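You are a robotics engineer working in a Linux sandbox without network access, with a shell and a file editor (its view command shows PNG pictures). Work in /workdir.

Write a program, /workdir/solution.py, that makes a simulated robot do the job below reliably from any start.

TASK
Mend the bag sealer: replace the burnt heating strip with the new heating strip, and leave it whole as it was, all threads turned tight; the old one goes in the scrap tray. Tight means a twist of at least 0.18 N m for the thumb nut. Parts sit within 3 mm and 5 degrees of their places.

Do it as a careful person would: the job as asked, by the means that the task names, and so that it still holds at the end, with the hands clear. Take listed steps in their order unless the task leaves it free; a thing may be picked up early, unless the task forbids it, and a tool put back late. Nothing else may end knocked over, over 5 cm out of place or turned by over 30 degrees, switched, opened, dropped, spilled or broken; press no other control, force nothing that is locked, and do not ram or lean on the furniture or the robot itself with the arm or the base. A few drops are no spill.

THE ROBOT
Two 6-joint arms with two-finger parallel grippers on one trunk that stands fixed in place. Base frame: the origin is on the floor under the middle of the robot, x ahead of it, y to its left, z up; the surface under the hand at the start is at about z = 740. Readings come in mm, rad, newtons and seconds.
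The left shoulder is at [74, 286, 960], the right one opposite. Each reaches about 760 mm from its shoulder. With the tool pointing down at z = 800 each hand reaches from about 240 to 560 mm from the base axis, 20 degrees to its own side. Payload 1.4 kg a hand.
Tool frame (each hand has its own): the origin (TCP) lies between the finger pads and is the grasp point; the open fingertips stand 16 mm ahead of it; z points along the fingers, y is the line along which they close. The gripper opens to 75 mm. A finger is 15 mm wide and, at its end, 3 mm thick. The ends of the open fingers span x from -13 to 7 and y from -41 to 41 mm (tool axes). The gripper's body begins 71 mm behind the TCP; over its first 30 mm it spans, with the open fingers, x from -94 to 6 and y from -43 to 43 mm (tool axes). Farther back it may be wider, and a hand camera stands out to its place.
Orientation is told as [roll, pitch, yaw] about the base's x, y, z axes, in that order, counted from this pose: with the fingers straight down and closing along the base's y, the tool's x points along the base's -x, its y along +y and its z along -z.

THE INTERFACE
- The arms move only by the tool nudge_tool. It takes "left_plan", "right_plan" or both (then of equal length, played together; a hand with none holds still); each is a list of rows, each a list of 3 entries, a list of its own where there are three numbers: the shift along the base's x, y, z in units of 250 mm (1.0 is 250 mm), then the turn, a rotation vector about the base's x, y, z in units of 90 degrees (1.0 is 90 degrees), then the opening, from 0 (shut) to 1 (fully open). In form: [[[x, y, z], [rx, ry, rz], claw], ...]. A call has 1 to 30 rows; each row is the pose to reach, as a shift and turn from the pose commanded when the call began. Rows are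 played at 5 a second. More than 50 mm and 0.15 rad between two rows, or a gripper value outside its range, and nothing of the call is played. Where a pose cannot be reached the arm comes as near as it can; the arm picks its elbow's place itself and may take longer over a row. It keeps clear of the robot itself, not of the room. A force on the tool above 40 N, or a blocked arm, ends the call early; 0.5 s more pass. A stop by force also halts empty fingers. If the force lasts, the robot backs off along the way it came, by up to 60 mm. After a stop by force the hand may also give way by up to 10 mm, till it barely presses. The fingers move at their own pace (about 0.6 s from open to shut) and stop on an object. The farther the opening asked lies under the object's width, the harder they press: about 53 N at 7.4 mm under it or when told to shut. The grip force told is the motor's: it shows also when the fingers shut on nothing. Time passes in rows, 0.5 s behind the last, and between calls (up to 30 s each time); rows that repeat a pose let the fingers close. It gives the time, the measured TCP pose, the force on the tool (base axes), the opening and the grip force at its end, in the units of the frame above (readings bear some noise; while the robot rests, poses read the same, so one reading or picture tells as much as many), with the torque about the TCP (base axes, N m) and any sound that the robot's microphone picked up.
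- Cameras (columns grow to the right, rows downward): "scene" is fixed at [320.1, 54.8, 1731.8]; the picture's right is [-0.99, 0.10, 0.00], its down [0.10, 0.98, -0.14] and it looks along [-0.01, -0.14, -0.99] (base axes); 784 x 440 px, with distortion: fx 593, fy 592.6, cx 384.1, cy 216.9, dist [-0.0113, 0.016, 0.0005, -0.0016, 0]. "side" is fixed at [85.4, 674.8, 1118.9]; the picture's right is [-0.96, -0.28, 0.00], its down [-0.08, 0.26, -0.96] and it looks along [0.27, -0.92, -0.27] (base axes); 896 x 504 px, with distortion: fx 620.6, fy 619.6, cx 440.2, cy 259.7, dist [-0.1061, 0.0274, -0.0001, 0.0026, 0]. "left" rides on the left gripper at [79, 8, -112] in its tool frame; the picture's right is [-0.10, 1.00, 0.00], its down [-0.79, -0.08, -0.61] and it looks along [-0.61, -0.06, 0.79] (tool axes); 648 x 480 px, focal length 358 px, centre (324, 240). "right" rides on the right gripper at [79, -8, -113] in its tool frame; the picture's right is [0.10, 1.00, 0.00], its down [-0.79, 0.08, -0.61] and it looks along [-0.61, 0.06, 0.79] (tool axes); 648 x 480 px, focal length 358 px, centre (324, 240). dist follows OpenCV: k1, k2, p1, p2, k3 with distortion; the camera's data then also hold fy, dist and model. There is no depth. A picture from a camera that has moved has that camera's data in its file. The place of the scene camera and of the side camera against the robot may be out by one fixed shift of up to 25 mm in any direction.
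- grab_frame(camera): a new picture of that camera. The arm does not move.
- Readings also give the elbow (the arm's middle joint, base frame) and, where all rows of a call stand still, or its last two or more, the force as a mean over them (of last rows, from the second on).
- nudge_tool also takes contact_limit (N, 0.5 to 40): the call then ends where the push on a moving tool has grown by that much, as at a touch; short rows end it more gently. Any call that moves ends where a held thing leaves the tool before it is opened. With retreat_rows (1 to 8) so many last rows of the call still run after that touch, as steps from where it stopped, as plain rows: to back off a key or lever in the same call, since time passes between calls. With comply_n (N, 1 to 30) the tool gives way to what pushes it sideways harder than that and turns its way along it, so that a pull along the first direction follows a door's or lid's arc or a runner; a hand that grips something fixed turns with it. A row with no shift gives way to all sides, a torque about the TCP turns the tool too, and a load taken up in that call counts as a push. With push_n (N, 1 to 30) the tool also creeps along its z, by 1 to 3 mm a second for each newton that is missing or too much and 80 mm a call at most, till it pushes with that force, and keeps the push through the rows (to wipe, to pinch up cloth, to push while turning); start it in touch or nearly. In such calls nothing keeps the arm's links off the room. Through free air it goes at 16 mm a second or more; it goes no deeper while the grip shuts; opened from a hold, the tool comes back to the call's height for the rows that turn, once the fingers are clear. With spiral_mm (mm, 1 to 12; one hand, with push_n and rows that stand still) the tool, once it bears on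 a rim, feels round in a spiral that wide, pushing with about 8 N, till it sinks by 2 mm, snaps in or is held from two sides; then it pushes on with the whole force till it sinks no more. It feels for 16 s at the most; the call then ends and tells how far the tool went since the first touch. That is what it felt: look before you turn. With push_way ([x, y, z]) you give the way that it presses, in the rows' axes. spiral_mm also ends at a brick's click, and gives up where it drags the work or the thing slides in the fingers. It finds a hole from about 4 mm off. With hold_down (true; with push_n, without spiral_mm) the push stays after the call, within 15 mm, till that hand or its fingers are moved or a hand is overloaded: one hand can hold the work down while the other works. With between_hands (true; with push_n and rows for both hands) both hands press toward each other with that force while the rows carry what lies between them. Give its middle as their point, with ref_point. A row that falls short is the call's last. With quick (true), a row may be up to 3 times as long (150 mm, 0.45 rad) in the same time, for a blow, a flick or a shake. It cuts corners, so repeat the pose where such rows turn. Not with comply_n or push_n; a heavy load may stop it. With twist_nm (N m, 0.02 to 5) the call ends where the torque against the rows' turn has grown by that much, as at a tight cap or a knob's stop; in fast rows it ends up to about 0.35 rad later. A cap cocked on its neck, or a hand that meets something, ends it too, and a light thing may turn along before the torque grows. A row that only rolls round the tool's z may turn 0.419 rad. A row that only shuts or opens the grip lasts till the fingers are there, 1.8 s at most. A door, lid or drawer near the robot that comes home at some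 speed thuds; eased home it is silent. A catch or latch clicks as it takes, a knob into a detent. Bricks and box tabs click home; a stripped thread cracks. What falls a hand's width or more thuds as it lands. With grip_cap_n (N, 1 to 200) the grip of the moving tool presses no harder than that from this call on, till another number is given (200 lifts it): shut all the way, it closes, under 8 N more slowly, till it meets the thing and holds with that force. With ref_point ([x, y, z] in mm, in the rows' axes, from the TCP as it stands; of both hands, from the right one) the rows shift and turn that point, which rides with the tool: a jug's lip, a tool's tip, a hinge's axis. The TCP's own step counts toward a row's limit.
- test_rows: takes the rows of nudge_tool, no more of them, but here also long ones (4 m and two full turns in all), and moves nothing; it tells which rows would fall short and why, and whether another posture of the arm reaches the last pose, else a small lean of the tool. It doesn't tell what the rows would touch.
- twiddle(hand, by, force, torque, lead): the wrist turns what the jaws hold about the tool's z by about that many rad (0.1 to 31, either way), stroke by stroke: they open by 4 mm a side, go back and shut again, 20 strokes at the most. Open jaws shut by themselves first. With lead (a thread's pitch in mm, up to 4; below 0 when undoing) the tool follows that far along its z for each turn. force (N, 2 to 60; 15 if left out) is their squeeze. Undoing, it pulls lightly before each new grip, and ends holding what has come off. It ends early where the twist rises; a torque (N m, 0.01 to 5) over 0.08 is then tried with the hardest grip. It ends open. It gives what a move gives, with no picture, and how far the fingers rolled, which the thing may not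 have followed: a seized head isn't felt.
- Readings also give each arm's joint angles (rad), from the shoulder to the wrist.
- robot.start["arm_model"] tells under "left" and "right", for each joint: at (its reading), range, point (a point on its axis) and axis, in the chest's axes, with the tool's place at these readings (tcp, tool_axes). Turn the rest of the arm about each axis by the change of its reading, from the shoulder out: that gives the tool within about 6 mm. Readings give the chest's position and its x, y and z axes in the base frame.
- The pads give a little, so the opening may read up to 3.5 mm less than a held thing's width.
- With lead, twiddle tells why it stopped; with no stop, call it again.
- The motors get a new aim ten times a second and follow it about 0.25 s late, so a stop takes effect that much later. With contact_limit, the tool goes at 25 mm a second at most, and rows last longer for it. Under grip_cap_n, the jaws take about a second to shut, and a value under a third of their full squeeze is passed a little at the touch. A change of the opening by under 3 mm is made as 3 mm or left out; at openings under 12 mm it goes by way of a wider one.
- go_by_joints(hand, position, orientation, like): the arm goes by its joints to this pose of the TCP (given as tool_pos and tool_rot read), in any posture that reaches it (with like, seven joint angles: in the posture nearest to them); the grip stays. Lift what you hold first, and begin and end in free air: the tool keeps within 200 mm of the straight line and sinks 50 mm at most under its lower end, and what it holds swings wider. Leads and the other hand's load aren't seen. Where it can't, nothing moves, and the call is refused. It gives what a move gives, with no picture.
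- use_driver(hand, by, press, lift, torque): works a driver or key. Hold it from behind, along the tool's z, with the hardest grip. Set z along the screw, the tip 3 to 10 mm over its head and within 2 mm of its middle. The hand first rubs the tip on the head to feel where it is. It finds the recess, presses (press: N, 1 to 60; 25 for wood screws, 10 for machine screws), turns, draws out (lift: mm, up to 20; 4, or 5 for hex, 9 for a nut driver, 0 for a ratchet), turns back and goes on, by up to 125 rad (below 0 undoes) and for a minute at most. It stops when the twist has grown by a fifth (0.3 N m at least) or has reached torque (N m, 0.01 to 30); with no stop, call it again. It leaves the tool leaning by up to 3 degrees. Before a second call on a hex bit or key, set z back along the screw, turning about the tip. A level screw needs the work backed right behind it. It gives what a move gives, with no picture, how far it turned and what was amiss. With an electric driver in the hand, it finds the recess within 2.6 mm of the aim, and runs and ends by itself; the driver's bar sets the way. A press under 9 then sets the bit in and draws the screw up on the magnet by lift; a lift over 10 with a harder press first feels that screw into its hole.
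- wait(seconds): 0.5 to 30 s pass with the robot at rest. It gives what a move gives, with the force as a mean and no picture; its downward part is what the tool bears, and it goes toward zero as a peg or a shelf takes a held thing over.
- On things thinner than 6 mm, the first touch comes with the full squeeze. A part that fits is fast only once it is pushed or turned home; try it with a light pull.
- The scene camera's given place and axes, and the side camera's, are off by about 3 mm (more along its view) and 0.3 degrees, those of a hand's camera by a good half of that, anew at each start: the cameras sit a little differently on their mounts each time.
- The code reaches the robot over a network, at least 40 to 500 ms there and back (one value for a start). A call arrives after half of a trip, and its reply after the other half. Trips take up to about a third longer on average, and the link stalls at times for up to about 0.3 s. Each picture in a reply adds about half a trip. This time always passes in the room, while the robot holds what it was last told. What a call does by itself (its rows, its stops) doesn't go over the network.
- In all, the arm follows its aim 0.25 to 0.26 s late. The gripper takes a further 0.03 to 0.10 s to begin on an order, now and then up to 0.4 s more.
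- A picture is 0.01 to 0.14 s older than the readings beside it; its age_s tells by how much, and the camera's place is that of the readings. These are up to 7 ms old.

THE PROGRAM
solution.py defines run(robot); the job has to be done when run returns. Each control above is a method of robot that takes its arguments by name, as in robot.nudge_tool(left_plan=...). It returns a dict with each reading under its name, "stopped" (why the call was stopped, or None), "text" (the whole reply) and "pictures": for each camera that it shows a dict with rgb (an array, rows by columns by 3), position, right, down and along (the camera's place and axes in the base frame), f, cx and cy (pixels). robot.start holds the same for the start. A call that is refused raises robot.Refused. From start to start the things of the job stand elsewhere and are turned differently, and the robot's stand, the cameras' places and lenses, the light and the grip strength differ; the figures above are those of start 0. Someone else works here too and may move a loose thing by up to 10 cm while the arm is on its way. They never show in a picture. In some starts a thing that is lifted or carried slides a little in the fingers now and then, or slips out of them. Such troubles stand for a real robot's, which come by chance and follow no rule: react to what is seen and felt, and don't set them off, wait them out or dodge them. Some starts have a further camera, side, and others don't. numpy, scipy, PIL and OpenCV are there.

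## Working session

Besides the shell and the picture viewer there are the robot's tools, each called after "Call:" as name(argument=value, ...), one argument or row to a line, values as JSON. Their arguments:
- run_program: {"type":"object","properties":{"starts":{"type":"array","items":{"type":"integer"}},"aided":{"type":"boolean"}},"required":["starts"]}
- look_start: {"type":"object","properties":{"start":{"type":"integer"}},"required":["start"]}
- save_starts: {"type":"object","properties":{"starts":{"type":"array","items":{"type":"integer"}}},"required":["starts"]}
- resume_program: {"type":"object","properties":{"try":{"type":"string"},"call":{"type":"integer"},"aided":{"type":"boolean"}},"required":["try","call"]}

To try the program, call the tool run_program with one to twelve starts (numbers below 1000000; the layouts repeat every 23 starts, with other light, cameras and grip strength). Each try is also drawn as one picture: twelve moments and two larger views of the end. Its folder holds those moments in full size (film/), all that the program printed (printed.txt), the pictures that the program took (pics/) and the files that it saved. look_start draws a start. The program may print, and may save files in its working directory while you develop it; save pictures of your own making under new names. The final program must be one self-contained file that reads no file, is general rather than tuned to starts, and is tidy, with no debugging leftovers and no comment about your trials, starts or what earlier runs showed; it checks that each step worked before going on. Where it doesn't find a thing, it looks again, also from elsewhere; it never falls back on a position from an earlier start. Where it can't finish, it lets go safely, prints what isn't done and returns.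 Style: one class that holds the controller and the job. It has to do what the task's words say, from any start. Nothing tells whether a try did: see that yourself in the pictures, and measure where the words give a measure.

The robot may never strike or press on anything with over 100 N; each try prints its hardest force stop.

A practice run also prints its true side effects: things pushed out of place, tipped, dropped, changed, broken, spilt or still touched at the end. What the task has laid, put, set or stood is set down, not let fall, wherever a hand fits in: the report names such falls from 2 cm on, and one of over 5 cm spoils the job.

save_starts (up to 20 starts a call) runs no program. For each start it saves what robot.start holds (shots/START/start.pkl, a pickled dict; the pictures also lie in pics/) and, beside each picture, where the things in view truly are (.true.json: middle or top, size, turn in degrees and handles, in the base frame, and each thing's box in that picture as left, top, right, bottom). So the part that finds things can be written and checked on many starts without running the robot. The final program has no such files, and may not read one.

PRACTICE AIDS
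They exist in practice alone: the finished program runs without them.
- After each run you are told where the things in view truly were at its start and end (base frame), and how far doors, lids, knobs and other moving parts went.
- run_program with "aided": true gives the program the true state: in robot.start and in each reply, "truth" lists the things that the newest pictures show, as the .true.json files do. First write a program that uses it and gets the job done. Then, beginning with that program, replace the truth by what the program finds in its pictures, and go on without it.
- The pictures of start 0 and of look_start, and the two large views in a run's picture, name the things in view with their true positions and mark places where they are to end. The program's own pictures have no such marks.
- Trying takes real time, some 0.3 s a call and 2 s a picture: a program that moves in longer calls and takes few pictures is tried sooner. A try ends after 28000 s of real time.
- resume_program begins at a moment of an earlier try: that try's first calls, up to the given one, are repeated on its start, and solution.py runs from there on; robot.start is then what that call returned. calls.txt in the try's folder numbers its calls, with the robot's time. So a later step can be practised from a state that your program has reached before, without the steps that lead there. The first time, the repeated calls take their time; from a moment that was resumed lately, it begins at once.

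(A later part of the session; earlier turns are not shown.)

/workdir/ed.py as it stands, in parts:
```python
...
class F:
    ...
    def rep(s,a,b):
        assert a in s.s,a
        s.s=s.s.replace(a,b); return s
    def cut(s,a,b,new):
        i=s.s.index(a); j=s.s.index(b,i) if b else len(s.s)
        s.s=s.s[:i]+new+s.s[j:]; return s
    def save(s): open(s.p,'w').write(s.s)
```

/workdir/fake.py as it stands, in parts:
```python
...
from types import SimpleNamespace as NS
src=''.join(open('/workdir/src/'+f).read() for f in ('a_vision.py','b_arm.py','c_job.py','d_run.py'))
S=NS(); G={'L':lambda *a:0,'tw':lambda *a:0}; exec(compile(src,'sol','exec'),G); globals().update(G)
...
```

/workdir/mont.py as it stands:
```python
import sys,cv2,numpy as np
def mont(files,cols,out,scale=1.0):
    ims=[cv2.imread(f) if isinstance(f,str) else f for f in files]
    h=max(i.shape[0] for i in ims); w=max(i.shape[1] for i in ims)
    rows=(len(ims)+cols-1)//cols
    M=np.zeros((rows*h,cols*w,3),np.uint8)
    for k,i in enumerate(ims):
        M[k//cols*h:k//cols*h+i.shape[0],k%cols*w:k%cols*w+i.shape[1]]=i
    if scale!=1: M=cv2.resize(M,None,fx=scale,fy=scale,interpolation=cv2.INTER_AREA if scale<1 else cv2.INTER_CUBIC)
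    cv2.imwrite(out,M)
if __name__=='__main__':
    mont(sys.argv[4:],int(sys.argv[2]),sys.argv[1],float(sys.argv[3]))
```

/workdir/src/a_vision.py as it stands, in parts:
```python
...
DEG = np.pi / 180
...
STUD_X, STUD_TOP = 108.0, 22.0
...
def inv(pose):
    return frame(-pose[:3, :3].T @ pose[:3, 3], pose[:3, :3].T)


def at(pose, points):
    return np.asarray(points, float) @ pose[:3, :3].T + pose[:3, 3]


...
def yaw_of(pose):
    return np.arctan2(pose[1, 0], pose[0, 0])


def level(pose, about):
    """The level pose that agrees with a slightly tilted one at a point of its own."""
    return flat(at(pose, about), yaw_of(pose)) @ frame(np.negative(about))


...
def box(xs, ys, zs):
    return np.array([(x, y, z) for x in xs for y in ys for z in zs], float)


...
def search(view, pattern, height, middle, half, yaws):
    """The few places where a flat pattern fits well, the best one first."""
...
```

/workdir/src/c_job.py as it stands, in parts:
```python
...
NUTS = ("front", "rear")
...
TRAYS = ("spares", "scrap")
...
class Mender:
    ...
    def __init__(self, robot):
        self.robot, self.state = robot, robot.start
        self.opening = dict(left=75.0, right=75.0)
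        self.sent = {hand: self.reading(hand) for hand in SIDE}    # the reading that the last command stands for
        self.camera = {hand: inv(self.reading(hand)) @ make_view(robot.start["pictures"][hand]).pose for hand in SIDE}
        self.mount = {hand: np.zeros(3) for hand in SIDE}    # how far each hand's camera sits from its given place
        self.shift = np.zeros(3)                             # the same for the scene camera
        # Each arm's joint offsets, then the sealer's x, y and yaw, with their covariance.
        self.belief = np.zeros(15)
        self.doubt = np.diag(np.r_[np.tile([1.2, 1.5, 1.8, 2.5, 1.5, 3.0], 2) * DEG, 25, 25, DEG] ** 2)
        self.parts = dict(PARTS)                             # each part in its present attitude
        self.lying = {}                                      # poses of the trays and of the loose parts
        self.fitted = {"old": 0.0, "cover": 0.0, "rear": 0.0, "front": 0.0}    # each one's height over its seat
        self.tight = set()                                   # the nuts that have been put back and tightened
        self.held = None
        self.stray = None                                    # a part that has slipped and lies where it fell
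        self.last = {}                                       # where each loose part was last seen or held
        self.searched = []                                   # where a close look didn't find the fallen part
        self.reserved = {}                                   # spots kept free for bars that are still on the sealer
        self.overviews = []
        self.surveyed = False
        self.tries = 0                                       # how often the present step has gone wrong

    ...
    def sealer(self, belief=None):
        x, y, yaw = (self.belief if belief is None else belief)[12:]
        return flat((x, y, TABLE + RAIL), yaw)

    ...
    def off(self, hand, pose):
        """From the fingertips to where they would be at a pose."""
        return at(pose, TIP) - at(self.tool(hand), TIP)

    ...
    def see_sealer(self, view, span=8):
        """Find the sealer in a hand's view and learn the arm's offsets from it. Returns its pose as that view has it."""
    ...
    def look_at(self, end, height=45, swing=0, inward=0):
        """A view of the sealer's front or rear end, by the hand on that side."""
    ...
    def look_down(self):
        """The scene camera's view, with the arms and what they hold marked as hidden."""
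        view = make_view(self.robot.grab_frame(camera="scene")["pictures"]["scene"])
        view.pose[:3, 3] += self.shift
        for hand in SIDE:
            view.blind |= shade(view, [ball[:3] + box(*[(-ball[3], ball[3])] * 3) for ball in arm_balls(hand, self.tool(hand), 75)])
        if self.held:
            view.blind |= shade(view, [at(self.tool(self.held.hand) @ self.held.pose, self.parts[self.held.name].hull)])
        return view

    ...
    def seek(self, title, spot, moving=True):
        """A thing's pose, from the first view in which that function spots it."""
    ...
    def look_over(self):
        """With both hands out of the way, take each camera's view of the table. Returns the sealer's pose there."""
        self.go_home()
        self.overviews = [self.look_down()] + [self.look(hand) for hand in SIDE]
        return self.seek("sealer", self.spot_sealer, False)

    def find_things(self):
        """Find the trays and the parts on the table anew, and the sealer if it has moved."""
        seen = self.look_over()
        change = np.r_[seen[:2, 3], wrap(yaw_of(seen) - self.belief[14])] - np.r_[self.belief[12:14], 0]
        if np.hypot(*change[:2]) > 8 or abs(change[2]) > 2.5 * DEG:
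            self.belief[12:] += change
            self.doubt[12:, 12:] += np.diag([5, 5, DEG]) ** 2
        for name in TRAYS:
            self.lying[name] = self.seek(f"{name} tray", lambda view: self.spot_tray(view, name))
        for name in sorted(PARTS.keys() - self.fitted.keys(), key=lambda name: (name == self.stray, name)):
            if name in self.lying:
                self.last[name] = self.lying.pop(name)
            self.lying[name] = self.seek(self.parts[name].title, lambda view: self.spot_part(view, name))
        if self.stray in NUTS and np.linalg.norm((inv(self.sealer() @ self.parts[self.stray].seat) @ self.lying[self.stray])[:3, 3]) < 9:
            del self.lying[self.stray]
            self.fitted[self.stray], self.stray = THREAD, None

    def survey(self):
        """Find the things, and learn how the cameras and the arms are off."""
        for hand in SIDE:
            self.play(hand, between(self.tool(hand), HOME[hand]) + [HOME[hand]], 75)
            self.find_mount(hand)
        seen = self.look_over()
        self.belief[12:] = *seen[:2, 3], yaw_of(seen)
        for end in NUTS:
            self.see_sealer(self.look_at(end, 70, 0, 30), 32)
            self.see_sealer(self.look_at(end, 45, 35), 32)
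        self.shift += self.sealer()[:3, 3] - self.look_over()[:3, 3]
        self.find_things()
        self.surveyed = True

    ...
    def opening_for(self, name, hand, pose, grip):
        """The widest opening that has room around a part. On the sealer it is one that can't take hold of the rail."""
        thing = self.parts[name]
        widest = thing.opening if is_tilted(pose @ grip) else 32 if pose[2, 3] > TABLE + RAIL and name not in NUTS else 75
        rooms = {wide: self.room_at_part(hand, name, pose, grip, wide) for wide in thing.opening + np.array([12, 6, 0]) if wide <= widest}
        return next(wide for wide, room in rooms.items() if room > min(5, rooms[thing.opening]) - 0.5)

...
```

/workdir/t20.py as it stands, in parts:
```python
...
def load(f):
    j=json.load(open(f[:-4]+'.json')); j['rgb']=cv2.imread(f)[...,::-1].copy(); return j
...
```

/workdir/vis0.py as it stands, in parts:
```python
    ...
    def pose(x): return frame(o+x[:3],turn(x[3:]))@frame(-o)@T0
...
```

```bash
cd /workdir && sed -n 317,440p runs/050_start84/log.txt | grep -v "nudge" | sed -E 's/ +/ /g; s/sd \[.*//' | cut -c1-150; sed -n 602,645p runs/050_start84/log.txt | grep -v "nudge" | sed -E 's/ +/ /g; s/sd \[.*//' | cut -c1-150
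```

```text
 540.1 #218 CHECKPOINT lift 218
 545.1 #220 locate 58 cover_model span 6 share 0.87 vis 0.28 chg [-0.24 0.11 0.85 0.4 1.08 -0.41] 
 545.1 #220 locate 59 cover_model span 30 share 0.86 vis 0.29 chg [-0.85 0.17 1.2 0.68 2.31 -0.31] 
 545.1 #220 held [-63.7 -0.4 8. ] [ 179.9 -1.3 -179.6]
 545.1 #220 locate 60 sealer_model span 8 share 0.67 vis 0.2 chg [ 2.48 5.45 -0.11 -0.04 -0.11 -2.23] 
 545.1 #220 > onto_stud
 550.0 #223 locate 61 cover_model span 6 share 0.87 vis 0.28 chg [ 0.29 0.23 -0.1 0.52 0.76 -0.39] 
 550.0 #223 locate 62 cover_model span 30 share 0.87 vis 0.29 chg [ 0.16 0.28 -0.09 0.77 1.09 -0.37] 
 550.0 #223 held [-64.1 -0.2 8.6] [-179.9 -0.9 -179.6]
 550.0 #223 locate 63 sealer_model span 8 share 0.67 vis 0.24 chg [ 1.43 -0.49 0.55 -0.1 -0.17 -0.21] 
 553.6 #225 above 0 [ -0.49 -0.13 -17.31]
 555.7 #226 peck [ -1.64 1.41 -12.09]
 560.5 #229 locate 64 cover_model span 6 share 0.87 vis 0.28 chg [ 0.3 0.2 0.19 0.49 0.46 -0.26] 
 560.5 #229 locate 65 cover_model span 30 share 0.87 vis 0.28 chg [ 0.25 0.21 0.36 0.6 0.37 -0.31] 
 560.5 #229 held [-64.1 -0.1 7.9] [-180. -0.6 -179.7]
 560.5 #229 locate 66 sealer_model span 8 share 0.69 vis 0.25 chg [ 1.02 0.27 -0.28 0.17 -0.08 0.04] 
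 564.5 #231 above 1 [ -0.93 0.8 -16.54]
 566.4 #232 peck [ -0.99 0.8 -12.87]
 571.3 #235 locate 67 cover_model span 6 share 0.87 vis 0.28 chg [ 0.16 0.18 0.36 0.55 0.71 -0.33] 
 571.3 #235 locate 68 cover_model span 30 share 0.87 vis 0.29 chg [-0.16 0.22 0.64 0.74 1.27 -0.31] 
 571.3 #235 held [-64. -0.2 8. ] [-179.9 -0.9 -179.7]
 571.3 #235 locate 69 sealer_model span 8 share 0.68 vis 0.24 chg [ 0.81 0.26 -0.03 -0.08 -0.23 0.02] 
 575.2 #237 above 2 [ 0.53 -0.66 -15.95]
 577.2 #238 peck [ 0.06 0.66 -12.9 ]
 582.1 #241 locate 70 cover_model span 6 share 0.87 vis 0.28 chg [ 0.21 0.17 0.34 0.32 0.69 -0.3 ] 
 582.1 #241 locate 71 cover_model span 30 share 0.87 vis 0.28 chg [ 0. 0.2 0.46 0.52 1.12 -0.28] 
 582.1 #241 held [-64.1 -0.2 8. ] [ 179.9 -0.9 -179.7]
 582.1 #241 locate 72 sealer_model span 8 share 0.69 vis 0.25 chg [ 0.43 -0.17 0.09 0.02 -0.14 -0.02] 
 585.7 #243 above 3 [ 1.94 0.33 -14. ]
 590.0 #246 locate 73 cover_model span 6 share 0.85 vis 0.28 chg [ 0.46 0.16 0.01 0.37 0.44 -0.24] 
 590.0 #246 locate 74 cover_model span 30 share 0.87 vis 0.28 chg [ 0.27 0.18 0.24 0.46 0.7 -0.27] 
 590.0 #246 held [-64.3 -0.1 8.1] [ 179.9 -0.6 -179.8]
 590.0 #246 locate 75 sealer_model span 8 share 0.67 vis 0.24 chg [-0.24 -0.01 0.05 -0.08 -0.08 -0.03] 
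 593.7 #248 above 4 [ -0.26 -0.33 -16.62]
 595.7 #249 peck [ -0.09 0.5 -12.4 ]
 600.6 #252 locate 76 cover_model span 6 share 0.87 vis 0.28 chg [ 0.25 0.15 0.46 0.41 0.57 -0.25] 
 600.6 #252 locate 77 cover_model span 30 share 0.87 vis 0.28 chg [ 0.03 0.17 0.69 0.52 0.9 -0.24] 
 600.6 #252 held [-64.1 -0.1 7.8] [ 179.9 -0.7 -179.7]
 600.6 #252 locate 78 sealer_model span 8 share 0.69 vis 0.25 chg [-0.71 -0.13 -0.19 -0.1 -0.04 -0.11] 
 604.6 #254 above 5 [ -0.55 0.07 -15.8 ]
 606.6 #255 peck [ -1.22 1.26 -12.49]
 611.5 #258 locate 79 cover_model span 6 share 0.85 vis 0.28 chg [ 0.48 0.14 0.14 0.44 0.36 -0.21] 
 611.5 #258 locate 80 cover_model span 30 share 0.87 vis 0.28 chg [ 0.33 0.14 0.44 0.55 0.41 -0.26] 
 611.5 #258 held [-64.3 -0.1 7.9] [ 180. -0.5 -179.8]
 611.5 #258 locate 81 sealer_model span 8 share 0.67 vis 0.24 chg [ 1.06 0.44 -0.11 0.07 -0.05 0.08] 
 615.6 #260 above 6 [ -0.93 0.07 -16.37]
 617.6 #261 peck [ -0.54 -1.11 -11.74]
 622.5 #264 locate 82 cover_model span 6 share 0.87 vis 0.27 chg [ 0.5 0.12 0.33 0.28 0.5 -0.22] 
 622.5 #264 locate 83 cover_model span 30 share 0.87 vis 0.27 chg [ 0.33 0.14 0.52 0.35 0.76 -0.22] 
 622.5 #264 held [-64.3 -0.1 7.8] [ 179.8 -0.7 -179.8]
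 622.5 #264 locate 84 sealer_model span 8 share 0.69 vis 0.24 chg [ 0.14 0.14 0.13 -0. -0.1 -0.02] 
 626.2 #266 above 7 [ 0.2 -0.96 -15.78]
 628.2 #267 peck [ 0.62 1.31 -11.85]
 633.1 #270 locate 85 cover_model span 6 share 0.87 vis 0.27 chg [ 0.69 0.11 0.14 0.22 0.34 -0.17] 
 633.1 #270 locate 86 cover_model span 30 share 0.87 vis 0.27 chg [ 0.62 0.13 0.28 0.33 0.38 -0.19] 
 633.1 #270 held [-64.5 -0. 7.8] [ 179.8 -0.5 -179.8]
 633.1 #270 locate 87 sealer_model span 8 share 0.68 vis 0.28 chg [ 0.31 0.16 -0.08 -0.02 -0.06 0.05] 
 636.9 #272 above 8 [ -0.38 -0.02 -16.17]
 638.9 #273 peck [ -2.45 -1.05 -11.94]
 643.9 #276 locate 88 cover_model span 6 share 0.87 vis 0.27 chg [ 0.54 0.11 0.38 0.18 0.5 -0.2 ] 
 643.9 #276 locate 89 cover_model span 30 share 0.87 vis 0.27 chg [ 0.16 0.13 0.72 0.25 1.15 -0.17] 
 643.9 #276 held [-64.4 -0.1 7.8] [ 179.7 -0.7 -179.8]
 643.9 #276 locate 90 sealer_model span 8 share 0.69 vis 0.24 chg [ 0.61 0.12 0.02 -0. 0.05 0.09] 
 647.7 #278 above 9 [ -1.01 -0.12 -17.06]
 649.7 #279 peck [ 0.44 -0.47 -11.64]
 654.5 #282 locate 91 cover_model span 6 share 0.87 vis 0.27 chg [ 0.56 0.09 0.52 0.15 0.53 -0.18] 
 654.5 #282 locate 92 cover_model span 30 share 0.87 vis 0.27 chg [ 0.33 0.09 0.73 0.28 0.93 -0.15] 
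 654.5 #282 held [-64.4 -0.1 7.7] [ 179.7 -0.7 -179.8]
 654.5 #282 locate 93 sealer_model span 8 share 0.67 vis 0.24 chg [-0.95 -0.66 -0.03 -0.02 -0.04 -0.14] 
 658.6 #284 above 10 [ -0.02 -0.29 -16.3 ]
 831.1 #384 CHECKPOINT lift 384
 834.9 #386 locate 142 cover_model span 6 share 0.82 vis 0.34 chg [ 0.39 -0.09 0.6 -0.14 -0.12 0.03] 
 834.9 #386 locate 143 cover_model span 30 share 0.82 vis 0.34 chg [ 0.29 -0.11 0.74 -0.19 -0.1 0.03] 
 834.9 #386 held [-66. -0.1 17.9] [180. -10.1 180. ]
 834.9 #386 locate 144 sealer_model span 8 share 0.7 vis 0.26 chg [-5.98 5.21 0.15 0.07 -0.04 -2.33] 
 834.9 #386 > onto_stud
 839.9 #389 locate 145 cover_model span 6 share 0.83 vis 0.37 chg [ 0.79 0.07 0.02 -0.12 -0.02 0. ] 
 839.9 #389 locate 146 cover_model span 30 share 0.83 vis 0.37 chg [ 0.82 0.07 -0.01 -0.11 -0.05 0. ] 
 839.9 #389 held [-66.3 0.1 18.6] [-180. -10.2 180. ]
 839.9 #389 locate 147 sealer_model span 8 share 0.89 vis 0.27 chg [-2.1 0.59 0.36 0.01 -0.17 -0.12] 
 844.0 #391 above 0 [ -0.05 0.11 -17.8 ]
 845.9 #392 peck [-0.1 0.01 -6.7 ]
 847.5 #394 locate 148 cover_model span 6 share 0.88 vis 0.34 chg [ 1.47 0.01 -0.22 -0.17 -0.94 -0.03] 
 847.5 #394 locate 149 cover_model span 30 share 0.88 vis 0.32 chg [ 2.03 0.04 -0.66 -0.19 -1.43 -0.07] 
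 847.5 #394 held [-67. -0. 17.9] [ 180. -9.3 -180. ]
 847.5 #394 locate 150 sealer_model span 8 share 0.93 vis 0.26 chg [-0.98 0.54 0.24 0.12 -0.16 -0.06] 
 847.5 #394 down [-0.74 -0.66 -1.06]
 847.5 #394 astray 0.03 0.0
 856.7 #398 locate 151 cover_model span 6 share 0.88 vis 0.32 chg [ 0.94 0.05 -0.09 0.03 -1.34 0.02] 
 856.7 #398 locate 152 cover_model span 30 share 0.88 vis 0.32 chg [ 1.85 0.09 -0.79 -0.08 -2.18 -0.05] 
 856.7 #398 held [-66.5 0. 17.2] [-179.8 -8.9 180. ]
 856.7 #398 locate 153 sealer_model span 8 share 0.92 vis 0.3 chg [-0.76 0.41 0.13 0.17 -0.03 -0.05] 
 856.7 #398 seated [ 0.37 -0.74 0.93] [0.37 0.43 1.76]
 862.5 #401 > check_seat cover
 870.1 #404 locate 154 sealer_model span 8 share 0.86 vis 0.54 chg [-0.37 0.52 -0.04 -0.09 -0.16 0.03] 
 870.1 #404 locate 155 cover_model span 2 share 0.89 vis 0.71 chg [-0.42 -0.27 1.46 -0.05 0.18 0.09] 
 870.1 #404 locate 156 cover_model span 2 share 0.93 vis 0.71 chg [-0.17 -0.24 1.58 -0.03 3.44 0.12] 
 870.1 #404 seated [-0.25 -0.24 1.56] [-0.25 0.23 1.09]
 870.1 #404 CHECKPOINT install 404
```

```bash
cd /workdir && python mont.py v/a.png 2 1.0 runs/050_start84/fit060.jpg runs/050_start84/fit066.jpg runs/050_start84/fit144.jpg runs/050_start84/fit147.jpg
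```

```text
(no output)
```

View /workdir/v/a.png

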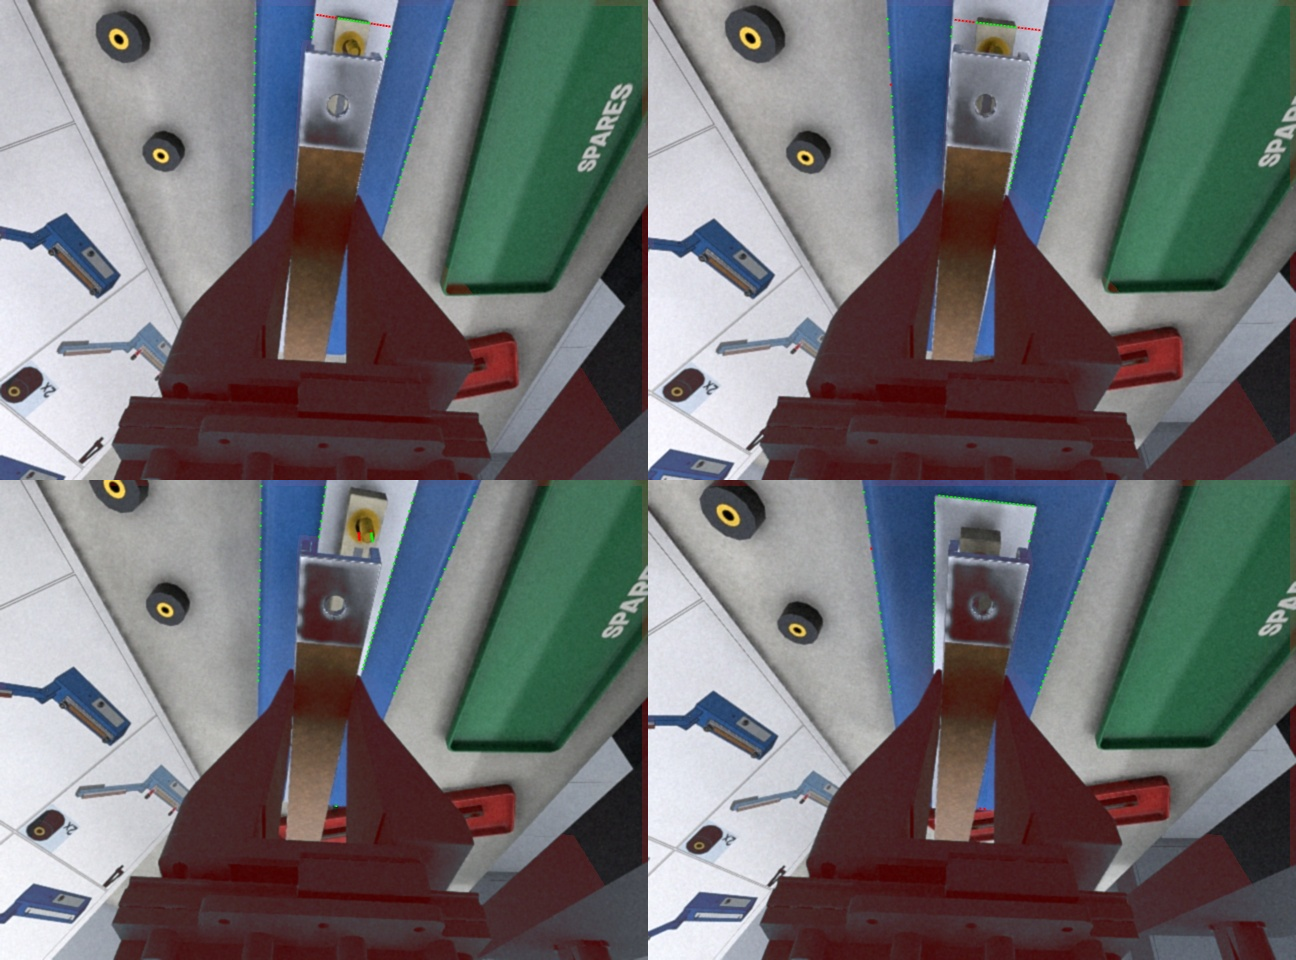

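```bash
cd /workdir && sed -n 1,23p runs/050_start84/log.txt | grep -v nudge | sed -E 's/ +/ /g; s/sd \[.*//' | cut -c1-190; python - <<'E'
import pickle,numpy as np,glob
np.set_printoptions(suppress=True,linewidth=200,precision=2)
for n in (23,73,131,198,210,218,375,384,404):
    d=pickle.load(open(f'runs/050_start84/ck{n}.pkl','rb')); b=d['belief']; print(n,np.degrees(b[:12]),b[12:14],np.degrees(b[14]).round(2), np.sqrt(np.diag(d['doubt']))[12:]*(1,1,57.3))
E
grep -n "sealer_model span 10" runs/050_start84/log.txt | cut -c1-150; python - <<'E'
import pickle,numpy as np,glob,re
np.set_printoptions(suppress=True,linewidth=200,precision=1)
T={80:(438,-85,-69),81:(434,-68,-104),82:(472,-81,-80),83:(516,-98,-110),84:(423,-139,-99),85:(437,-98,-69),86:(445,6,-84),87:(451,-196,-82),88:(469,-201,-100),89:(536,-160,-92),90:(487,-71,-82),101:(443,-106,-99)}
for s,t in T.items():
    fs=sorted(glob.glob(f'/workdir/runs/050_start{s}/ck*.pkl'),key=lambda f:int(re.search(r'ck(\d+)',f)[1]))
    o=[]
    for f in (fs[0],fs[len(fs)//2],fs[-1]):
        d=pickle.load(open(f,'rb')); b=d['belief']; o.append(np.r_[b[12:14]-t[:2],np.degrees(b[14])-180-t[2]])
    print(s,*o,d['shift'])
E
```

```text
 0.0 #0 > survey
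 3.0 #2 locate 1 finger_model span 4 share 0.46 vis 1.0 chg [ 0.56 0.55 -1.92 0. 0. -0. ] 
 5.7 #4 locate 2 finger_model span 4 share 0.46 vis 1.0 chg [-2.1 -0.7 0.7 0. 0. -0. ] 
 5.7 #7 locate 3 sealer_model span 10 share 0.92 vis 0.53 chg [ -1.32 -4.18 -12.78 0.33 -0.02 1.38] 
 12.9 #9 locate 4 sealer_model span 32 share 0.94 vis 0.57 chg [14.9 6.7 -0.27 3.4 0.6 -1.17] 
 16.7 #11 locate 5 sealer_model span 32 share 0.88 vis 0.69 chg [ 1.37 -0.97 0.44 0.37 0.24 0.1 ] 
 24.9 #14 locate 6 sealer_model span 32 share 0.93 vis 0.68 chg [ 4.89 8.42 5.38 -2.94 -2.93 -2.08] 
 28.9 #16 locate 7 sealer_model span 32 share 0.95 vis 0.4 chg [-0.74 0.05 -0.63 -0.19 -0.28 -0.06] 
 35.3 #20 locate 8 sealer_model span 10 share 0.92 vis 0.53 chg [ -1.35 -4.26 -13.01 0.34 -0.01 1.37] 
 35.3 #20 > find_things
 35.3 #23 locate 9 sealer_model span 10 share 0.93 vis 0.53 chg [ 1.79 0.62 -0.12 0.33 -0.02 1.4 ] 
 35.3 #23 locate 10 new_strip_model span 6 share 0.76 vis 1.0 chg [ 1.5 1.39 0.08 -0.01 0. 0.8 ] 
 35.3 #23 locate 11 new_strip_model span 6 share 0.44 vis 1.0 chg [ 1.31 -0.65 0.05 -0.01 -0. -1.22] 
 35.3 #23 locate 12 new_strip_model span 6 share 0.47 vis 1.0 chg [ 2.44 2.38 0.04 -0.01 -0. 0.02] 
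 35.3 #23 shift [-0.32 -0.01 13.01] mount [-0.56 -0.55 1.92] [ 2.1 0.7 -0.7] {'spares': '[ 252. -184. 744.] [ 0. 0. 90.]', 'scrap': '[336. 152. 744.] [ 0. 0. 20.]', 'new': '[ 256.1 -183.5 75
23 [-2.32  0.23  0.05 -2.78 -2.8  -0.88 -1.1   1.9  -1.79  3.47  1.54 -2.05] [ 421.64 -150.08] 79.54 [3.17 3.42 0.59]
73 [-3.18  0.06  0.34 -2.91 -2.9  -1.4  -2.01  0.56 -0.12  3.47  1.31 -2.6 ] [ 415.6  -155.07] 79.21 [1.66 1.91 0.39]
131 [-3.27  0.07  0.33 -2.88 -2.88 -1.29 -1.98  0.34  0.16  3.36  1.39 -2.37] [ 414.41 -155.8 ] 78.98 [1.57 1.82 0.38]
198 [-3.19  0.15  0.31 -3.1  -2.87 -1.34 -1.95  0.61 -0.33  3.61  1.4  -2.52] [ 415.27 -156.7 ] 79.17 [1.38 1.69 0.33]
210 [-3.19  0.15  0.31 -3.1  -2.87 -1.34 -1.95  0.61 -0.33  3.61  1.4  -2.52] [ 419.95 -149.91] 81.36 [5.19 5.28 1.05]
218 [-3.19  0.15  0.31 -3.1  -2.87 -1.34 -1.95  0.61 -0.33  3.61  1.4  -2.52] [ 419.95 -149.91] 81.36 [5.19 5.28 1.05]
375 [-3.23  0.14  0.33 -3.1  -2.87 -1.33 -1.94  0.52 -0.22  3.65  1.53 -2.49] [ 419.47 -149.86] 81.37 [5.24 5.34 1.07]
384 [-3.23  0.14  0.33 -3.1  -2.87 -1.33 -1.94  0.52 -0.22  3.65  1.53 -2.49] [ 419.47 -149.86] 81.37 [5.24 5.34 1.07]
404 [-3.16  0.13  0.33 -3.11 -2.8  -1.32 -1.89  0.53 -0.23  3.62  1.58 -2.55] [ 415.27 -157.22] 79.18 [1.43 1.69 0.35]
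6:   5.7 #7   locate 3 sealer_model span 10 share 0.92 vis 0.53 chg [ -1.32  -4.18 -12.78   0.33  -0.02   1.38] sd [0.22 0.81 1.62 0.21 0.27 0.16]
17:  35.3 #20   locate 8 sealer_model span 10 share 0.92 vis 0.53 chg [ -1.35  -4.26 -13.01   0.34  -0.01   1.37] sd [0.22 0.93 1.87 0.21 0.27 0.16]
19:  35.3 #23   locate 9 sealer_model span 10 share 0.93 vis 0.53 chg [ 1.79  0.62 -0.12  0.33 -0.02  1.4 ] sd [0.21 0.89 1.77 0.21 0.27 0.16]
292: 517.9 #210   locate 47 sealer_model span 10 share 0.8 vis 0.62 chg [-2.24  1.68  2.68  0.03 -0.03  1.36] sd [0.23 0.88 1.83 0.24 0.29 0.16]
547: 751.3 #339   locate 128 sealer_model span 10 share 0.79 vis 0.65 chg [-2.27  2.12  3.65  0.07 -0.01  1.36] sd [0.24 0.88 1.84 0.24 0.29 0.16]
565: 771.9 #351   locate 131 sealer_model span 10 share 0.82 vis 0.65 chg [-2.27  2.17  3.75  0.06 -0.03  1.37] sd [0.23 0.96 1.99 0.24 0.29 0.16]
875:1253.1 #547   locate 168 sealer_model span 10 share 0.89 vis 0.44 chg [ 2.01  0.75 -0.81 -0.07 -0.05  1.41] sd [0.21 0.85 1.71 0.23 0.27 0.16]
80 [-3.5 -4.1 -0.3] [-4.7 -8.2 -0.9] [-4.5 -7.7 -0.9] [-13.3   0.8   9.3]
81 [6.1 2.4 1. ] [6.3 7.3 1.6] [7.3 8.5 1.8] [ 8.2 15.2 17.4]
82 [ 1.2 -1.3 -0.8] [ 3.   0.4 -0.2] [ 3.1  0.4 -0. ] [20.8  4.1 12. ]
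83 [ 1.5 -2.6 -0.8] [-0.8 -1.6 -0.4] [-2.  -0.7  0. ] [4.6 4.7 4.6]
84 [ -1.4 -11.1  -1.5] [ -3.  -10.9   0.4] [ -8.1 -17.5  -2. ] [-0.3 -0.  13. ]
85 [4.4 5.3 0.6] [10.3  9.8  0.9] [ 9.8 10.4  1. ] [-0.2 15.4 10.9]
86 [10.1  3.2  0.6] [9.7 4.3 0.6] [10.1  4.8  0.6] [ 0.1 -4.8  3.1]
87 [-3.9 -6.  -0.8] [-4.1 -6.2  0.2] [-11.5  -9.6  -1.8] [ -7.3 -18.3  10.1]
88 [-5.4 -1.5 -0.2] [-9.  -5.6 -0.1] [-9.6 -5.4 -0.3] [ -2.7 -15.7   4.6]
89 [ 0.   0.5 -1.4] [ -5.9 -10.   -0.9] [-5.9 -9.3 -1. ] [  6.4 -10.4   8.2]
90 [-8.7 -5.7 -1.2] [-9.7 -6.2 -1.4] [-10.5  -7.1  -1.6] [-24.4  -9.8  14.3]
101 [ 3.1  1.  -0.3] [4.7 3.  0.1] [4.7 4.1 0. ] [-13.3  -2.2   9.6]
```

```bash
cd /workdir && cat > t28.py <<'E'
import glob,re,sys
for f in sorted(glob.glob('runs/03[25]_start*/log.txt')+glob.glob('runs/05*_start*/log.txt')):
    L=open(f).read().split('\n'); out=[]
    for i,l in enumerate(L):
        if '> onto_stud' in l:
            prev=[x for x in L[max(0,i-8):i] if 'locate' in x]
            kind=[x.split()[4] for x in prev if 'sealer' not in x][-1][:3]
            if kind=='nut': continue
            s=[x for x in prev if 'sealer_model' in x]; nxt=next(x for x in L[i:] if 'sealer_model' in x)
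            lean=re.findall(r'\[([^\]]*)\]',[x for x in L[i-8:i] if ' held ' in x][-1])[1].split()[1]
            g=lambda x:'%s:%s(%s)'%(x.split()[6],x.split()[8],re.search(r'chg \[ *(\S+)',x)[1])
            n=0
            for x in L[i+1:]:
                if ' peck ' in x: n+=1
                if ' down ' in x or 'SETBACK' in x: break
            out.append(f"{kind} l{lean} {' '.join(map(g,s))} > {g(nxt)} pecks {n}")
    print(f[5:-8],' | '.join(out))
E
python t28.py
```

```text
032_start33 new l-0.2 8:0.92(-1.92) > 8:0.93(0.07) pecks 3 | cov l0.4 8:0.92(0.54) > 8:0.92(-0.74) pecks 2
032_start34 new l-0.7 8:0.93(0.14) > 8:0.92(-1.63) pecks 2 | cov l0.4 8:0.92(0.06) > 8:0.91(-0.96) pecks 2
032_start35 new l-0.3 8:0.93(-1.03) > 8:0.91(0.43) pecks 1 | cov l-0.2 8:0.92(-0.34) > 8:0.92(-0.17) pecks 1
032_start36 new l-0. 8:0.93(1.16) > 8:0.89(-1.21) pecks 3 | cov l0.3 8:0.93(-1.14) > 8:0.92(-0.41) pecks 1
032_start37 new l0.3 8:0.94(-0.6) > 8:0.92(-0.11) pecks 1 | new l0.3 8:0.94(0.33) > 8:0.93(-0.39) pecks 1 | cov l-0.1 8:0.93(-0.25) > 8:0.92(0.08) pecks 1
032_start38 new l0.7 8:0.92(-0.93) > 8:0.92(-0.19) pecks 2 | cov l-0.1 8:0.93(0.65) > 8:0.93(-0.67) pecks 1
032_start39 new l-0.5 8:0.94(-1.45) > 8:0.93(-1.07) pecks 2 | cov l-0.2 8:0.93(0.62) > 8:0.92(-0.76) pecks 2
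032_start40 new l0.2 8:0.9(-0.99) > 8:0.93(0.07) pecks 5 | cov l0. 8:0.93(-1.) > 8:0.92(-0.28) pecks 1
032_start41 new l-0.3 8:0.93(-1.71) > 8:0.93(-0.75) pecks 3 | cov l0.2 8:0.92(0.94) > 8:0.92(-0.98) pecks 1
032_start42 new l0.7 8:0.95(-1.07) > 8:0.93(-0.45) pecks 5 | cov l1. 8:0.92(-0.11) > 8:0.92(0.72) pecks 1
032_start43 new l0. 8:0.93(1.81) > 8:0.91(-0.54) pecks 1 | cov l0.8 8:0.67(-0.4) > 8:0.92(0.28) pecks 2
032_start44 new l0.1 8:0.93(0.78) > 8:0.93(-2.05) pecks 4 | new l0.1 8:0.93(-0.62) > 8:0.93(-0.13) pecks 5 | cov l0.3 8:0.93(-1.86) > 8:0.92(-0.57) pecks 1
035_start68 new l0.1 8:0.93(-1.26) > 8:0.93(-0.1) pecks 1 | cov l-0.2 8:0.92(-0.54) > 8:0.92(0.02) pecks 1
035_start69 new l0.2 8:0.91(0.28) > 8:0.92(-0.41) pecks 2 | cov l0.5 8:0.93(-1.28) > 8:0.92(0.21) pecks 1
035_start70 new l0.4 8:0.94(0.24) > 8:0.93(0.42) pecks 1 | cov l-0.3 8:0.93(-0.41) > 8:0.92(-0.28) pecks 1
035_start71 new l-0.3 8:0.93(-1.68) > 8:0.93(0.14) pecks 2 | cov l-0.5 8:0.92(-0.92) > 8:0.92(-0.39) pecks 5
035_start72 new l0.5 8:0.94(-1.53) > 8:0.93(-0.78) pecks 2 | cov l-0.1 8:0.9(0.) > 8:0.92(0.02) pecks 1
035_start73 new l-0.1 8:0.92(0.26) > 8:0.92(0.41) pecks 1 | cov l-4. 8:0.93(-0.72) > 8:0.93(0.14) pecks 2
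035_start74 
035_start75 new l0.1 8:0.92(-1.06) > 8:0.93(-0.03) pecks 3 | cov l0.2 8:0.93(0.22) > 8:0.92(-0.39) pecks 2
035_start76 new l0.5 8:0.95(-0.94) > 8:0.93(-0.15) pecks 1 | cov l-0.8 8:0.92(0.18) > 8:0.92(-0.35) pecks 1
035_start77 new l-1.5 8:0.93(0.37) > 8:0.92(-0.11) pecks 8 | cov l1.4 8:0.93(-0.44) > 8:0.93(-0.83) pecks 1
035_start78 new l0.3 8:0.92(-0.67) > 8:0.92(-0.06) pecks 2 | cov l1. 8:0.92(0.04) > 8:0.93(-0.81) pecks 1
035_start79 new l-0.4 8:0.92(-1.76) > 8:0.93(-0.76) pecks 2 | cov l-0.4 8:0.93(-1.4) > 8:0.92(-0.08) pecks 1
050_start101 new l0.2 8:0.91(-0.61) > 8:0.93(0.53) pecks 2 | cov l-0.3 8:0.92(-0.67) > 8:0.93(0.2) pecks 2
050_start80 new l0.5 8:0.93(0.08) > 8:0.88(-1.62) pecks 2 | cov l0.1 8:0.93(-0.8) > 8:0.92(-0.03) pecks 1
050_start81 new l0.6 8:0.93(-1.46) > 8:0.93(-0.45) pecks 3 | cov l0.5 8:0.93(-0.41) > 8:0.92(-0.37) pecks 1
050_start82 new l-0.5 8:0.93(-0.72) > 8:0.92(-1.84) pecks 1 | cov l-0.6 8:0.93(-0.83) > 8:0.91(-0.29) pecks 1
050_start83 new l0.3 8:0.93(-0.46) > 8:0.93(-0.21) pecks 1 | cov l-1.2 8:0.93(0.15) > 8:0.92(-0.03) pecks 1
050_start84 new l-0.2 8:0.94(-1.06) > 8:0.93(0.12) pecks 1 | cov l-1.3 8:0.67(2.48) > 8:0.67(1.43) pecks 12 | cov l-10.1 8:0.7(-5.98) > 8:0.89(-2.1) pecks 1
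050_start85 new l-0.3 8:0.91(-1.44) > 8:0.92(-0.49) pecks 1 | cov l-0.6 8:0.93(1.62) > 8:0.92(-0.93) pecks 1
050_start86 new l-0.1 8:0.93(-0.46) > 8:0.93(0.27) pecks 1 | cov l-0.5 8:0.93(-0.31) > 8:0.93(-0.91) pecks 1 | cov l0.4 8:0.92(1.43) 8:0.93(0.51) > 8:0.91(-1.4) pecks 3
050_start87 new l0.9 8:0.93(-0.67) > 8:0.93(-0.1) pecks 1 | cov l0.3 8:0.92(-4.19) > 8:0.93(0.48) pecks 1
050_start88 new l0.1 8:0.93(-1.42) > 8:0.93(-0.44) pecks 1 | cov l-0.5 8:0.88(-0.54) > 8:0.92(-0.21) pecks 1
050_start89 new l0.1 8:0.93(0.57) > 8:0.93(-0.9) pecks 1 | cov l-0.3 8:0.93(0.81) > 8:0.92(-0.44) pecks 1
050_start90 new l0.4 8:0.93(-0.2) > 8:0.93(0.21) pecks 1 | cov l0.1 8:0.92(-1.41) > 8:0.92(-0.32) pecks 2
```

```bash
cd /workdir && python - <<'E'
from ed import F
f=F('c_job.py')
f.rep('''        self.shift = np.zeros(3)                             # the same for the scene camera
''','''        self.correction = np.eye(4)                          # from the scene camera's given place to its true one
        self.anchor = None                                   # the sealer's pose when that was last worked out
''')
f.rep("np.tile([1.2, 1.5, 1.8, 2.5, 1.5, 3.0], 2) * DEG, 25, 25, DEG] ** 2)","np.tile([1.2, 1.5, 1.8, 2.5, 1.5, 3.0], 2) * DEG, 0, 0, 0] ** 2)")
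f.rep("        view.pose[:3, 3] += self.shift\n","        view.pose = self.correction @ view.pose\n")
f.cut('''    def find_things(self):''','''        for name in TRAYS:
            self.lying[name] = self.seek(''','''    def find_sealer(self):
        """Find the sealer, and by it the scene camera's place. Where it is new, close looks tell how the arms are off."""
        seen, ends = self.look_over(), box((-STUD_X, STUD_X), (0,), (0,))
        if self.anchor is None or abs(at(seen, ends) - at(self.anchor, ends))[:, :2].max() > 6:
            self.belief[12:] = *seen[:2, 3], yaw_of(seen)
            self.doubt[12:, 12:] += np.diag([25, 25, DEG]) ** 2
            for end in NUTS:
                self.see_sealer(self.look_at(end, 70, 0, 30), 32)
                self.see_sealer(self.look_at(end, 45, 35), 32)
            seen = self.look_over()
        self.anchor = self.sealer()
        change = self.anchor @ inv(level(seen, (0, 0, 0)))
        self.correction, self.overviews[0].pose = change @ self.correction, change @ self.overviews[0].pose

    def find_things(self):
        """Find the sealer, the trays and the loose parts anew."""
        self.find_sealer()
''')
f.cut('''        seen = self.look_over()
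        self.belief[12:] = *seen[:2, 3], yaw_of(seen)
        for end in NUTS:
            self.see_sealer(self.look_at(end, 70, 0, 30), 32)
            self.see_sealer(self.look_at(end, 45, 35), 32)
        self.shift''','''        self.find_things()
        self.surveyed''','')
f.rep("if room > min(5, rooms[thing.opening]) - 0.5)","if room > min(9, rooms[thing.opening]) - 0.5)")
f.save()
E
cat ed.py; grep -n "def find_sealer" -A48 src/c_job.py; grep -n "shift" src/*.py fake.py | grep -v "shifts\|a_vision" | cut -c1-200
```

```text
"""tiny edit helpers (dev only)"""
class F:
    def __init__(s,p): s.p='/workdir/src/'+p; s.s=open(s.p).read()
    def rep(s,a,b):
        assert a in s.s,a
        s.s=s.s.replace(a,b); return s
    def cut(s,a,b,new):
        i=s.s.index(a); j=s.s.index(b,i) if b else len(s.s)
        s.s=s.s[:i]+new+s.s[j:]; return s
    def save(s): open(s.p,'w').write(s.s)
489:    def find_sealer(self):
490-        """Find the sealer, and by it the scene camera's place. Where it is new, close looks tell how the arms are off."""
491-        seen, ends = self.look_over(), box((-STUD_X, STUD_X), (0,), (0,))
492-        if self.anchor is None or abs(at(seen, ends) - at(self.anchor, ends))[:, :2].max() > 6:
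493-            self.belief[12:] = *seen[:2, 3], yaw_of(seen)
494-            self.doubt[12:, 12:] += np.diag([25, 25, DEG]) ** 2
495-            for end in NUTS:
496-                self.see_sealer(self.look_at(end, 70, 0, 30), 32)
497-                self.see_sealer(self.look_at(end, 45, 35), 32)
498-            seen = self.look_over()
499-        self.anchor = self.sealer()
500-        change = self.anchor @ inv(level(seen, (0, 0, 0)))
501-        self.correction, self.overviews[0].pose = change @ self.correction, change @ self.overviews[0].pose
502-
503-    def find_things(self):
504-        """Find the sealer, the trays and the loose parts anew."""
505-        self.find_sealer()
506-        for name in TRAYS:
507-            self.lying[name] = self.seek(f"{name} tray", lambda view: self.spot_tray(view, name))
508-        for name in sorted(PARTS.keys() - self.fitted.keys(), key=lambda name: (name == self.stray, name)):
509-            if name in self.lying:
510-                self.last[name] = self.lying.pop(name)
511-            self.lying[name] = self.seek(self.parts[name].title, lambda view: self.spot_part(view, name))
512-        if self.stray in NUTS and np.linalg.norm((inv(self.sealer() @ self.parts[self.stray].seat) @ self.lying[self.stray])[:3, 3]) < 9:
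513-            del self.lying[self.stray]
514-            self.fitted[self.stray], self.stray = THREAD, None
515-
516-    def survey(self):
517-        """Find the things, and learn how the cameras and the arms are off."""
518-        for hand in SIDE:
519-            self.play(hand, between(self.tool(hand), HOME[hand]) + [HOME[hand]], 75)
520-            self.find_mount(hand)
521-        self.find_things()
522-        self.surveyed = True
523-
524-    # ------------------------------------------------------------ planning
525-
526-    def hover(self, name, pose):
527-        """How high a part has to be over that pose to be carried freely."""
528-        return OVER_STUDS if pose[2, 3] > TABLE + RAIL and not self.parts[name].round else HOVER
529-
530-    def room_at_part(self, hand, name, pose, grip, opening):
531-        """The room that a hand has around a part and above it, the table apart."""
532-        blocks = self.blocks(PARTS if pose[2, 3] > TABLE + RAIL else [name], name == self.stray)[1:]
533-        room = self.room(hand, pose @ grip, opening, blocks)
534-        return room if room < 0 else min(room, self.room(hand, raised(pose @ grip, self.hover(name, pose)), opening, blocks))
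535-
536-    def way_to_hold(self, hand, name, pose, grip, margin=1.5):
537-        """Of the equal turns of a part at that pose, a roomy one in which the hand can hold it with that grip, or None."""
src/b_arm.py:24:    """The shift and the turn, along and about the base's axes, from one pose to another."""
src/c_job.py:591:            return all(self.way_to_hold(hold.hand, name, frame(shift) @ spot, hold.grip) is not None
src/c_job.py:592:                       for shift in box((-6, 6), (-6, 6), (0,)))
src/c_job.py:966:        """From the held part to a goal: the shift of its near hole, and the turn."""
src/z_dev.py:54:        if name == 'find_things': L('   shift', self.shift, 'mount', self.mount['left'], self.mount['right'], {k: pp(v) for k, v in self.lying.items()})
```

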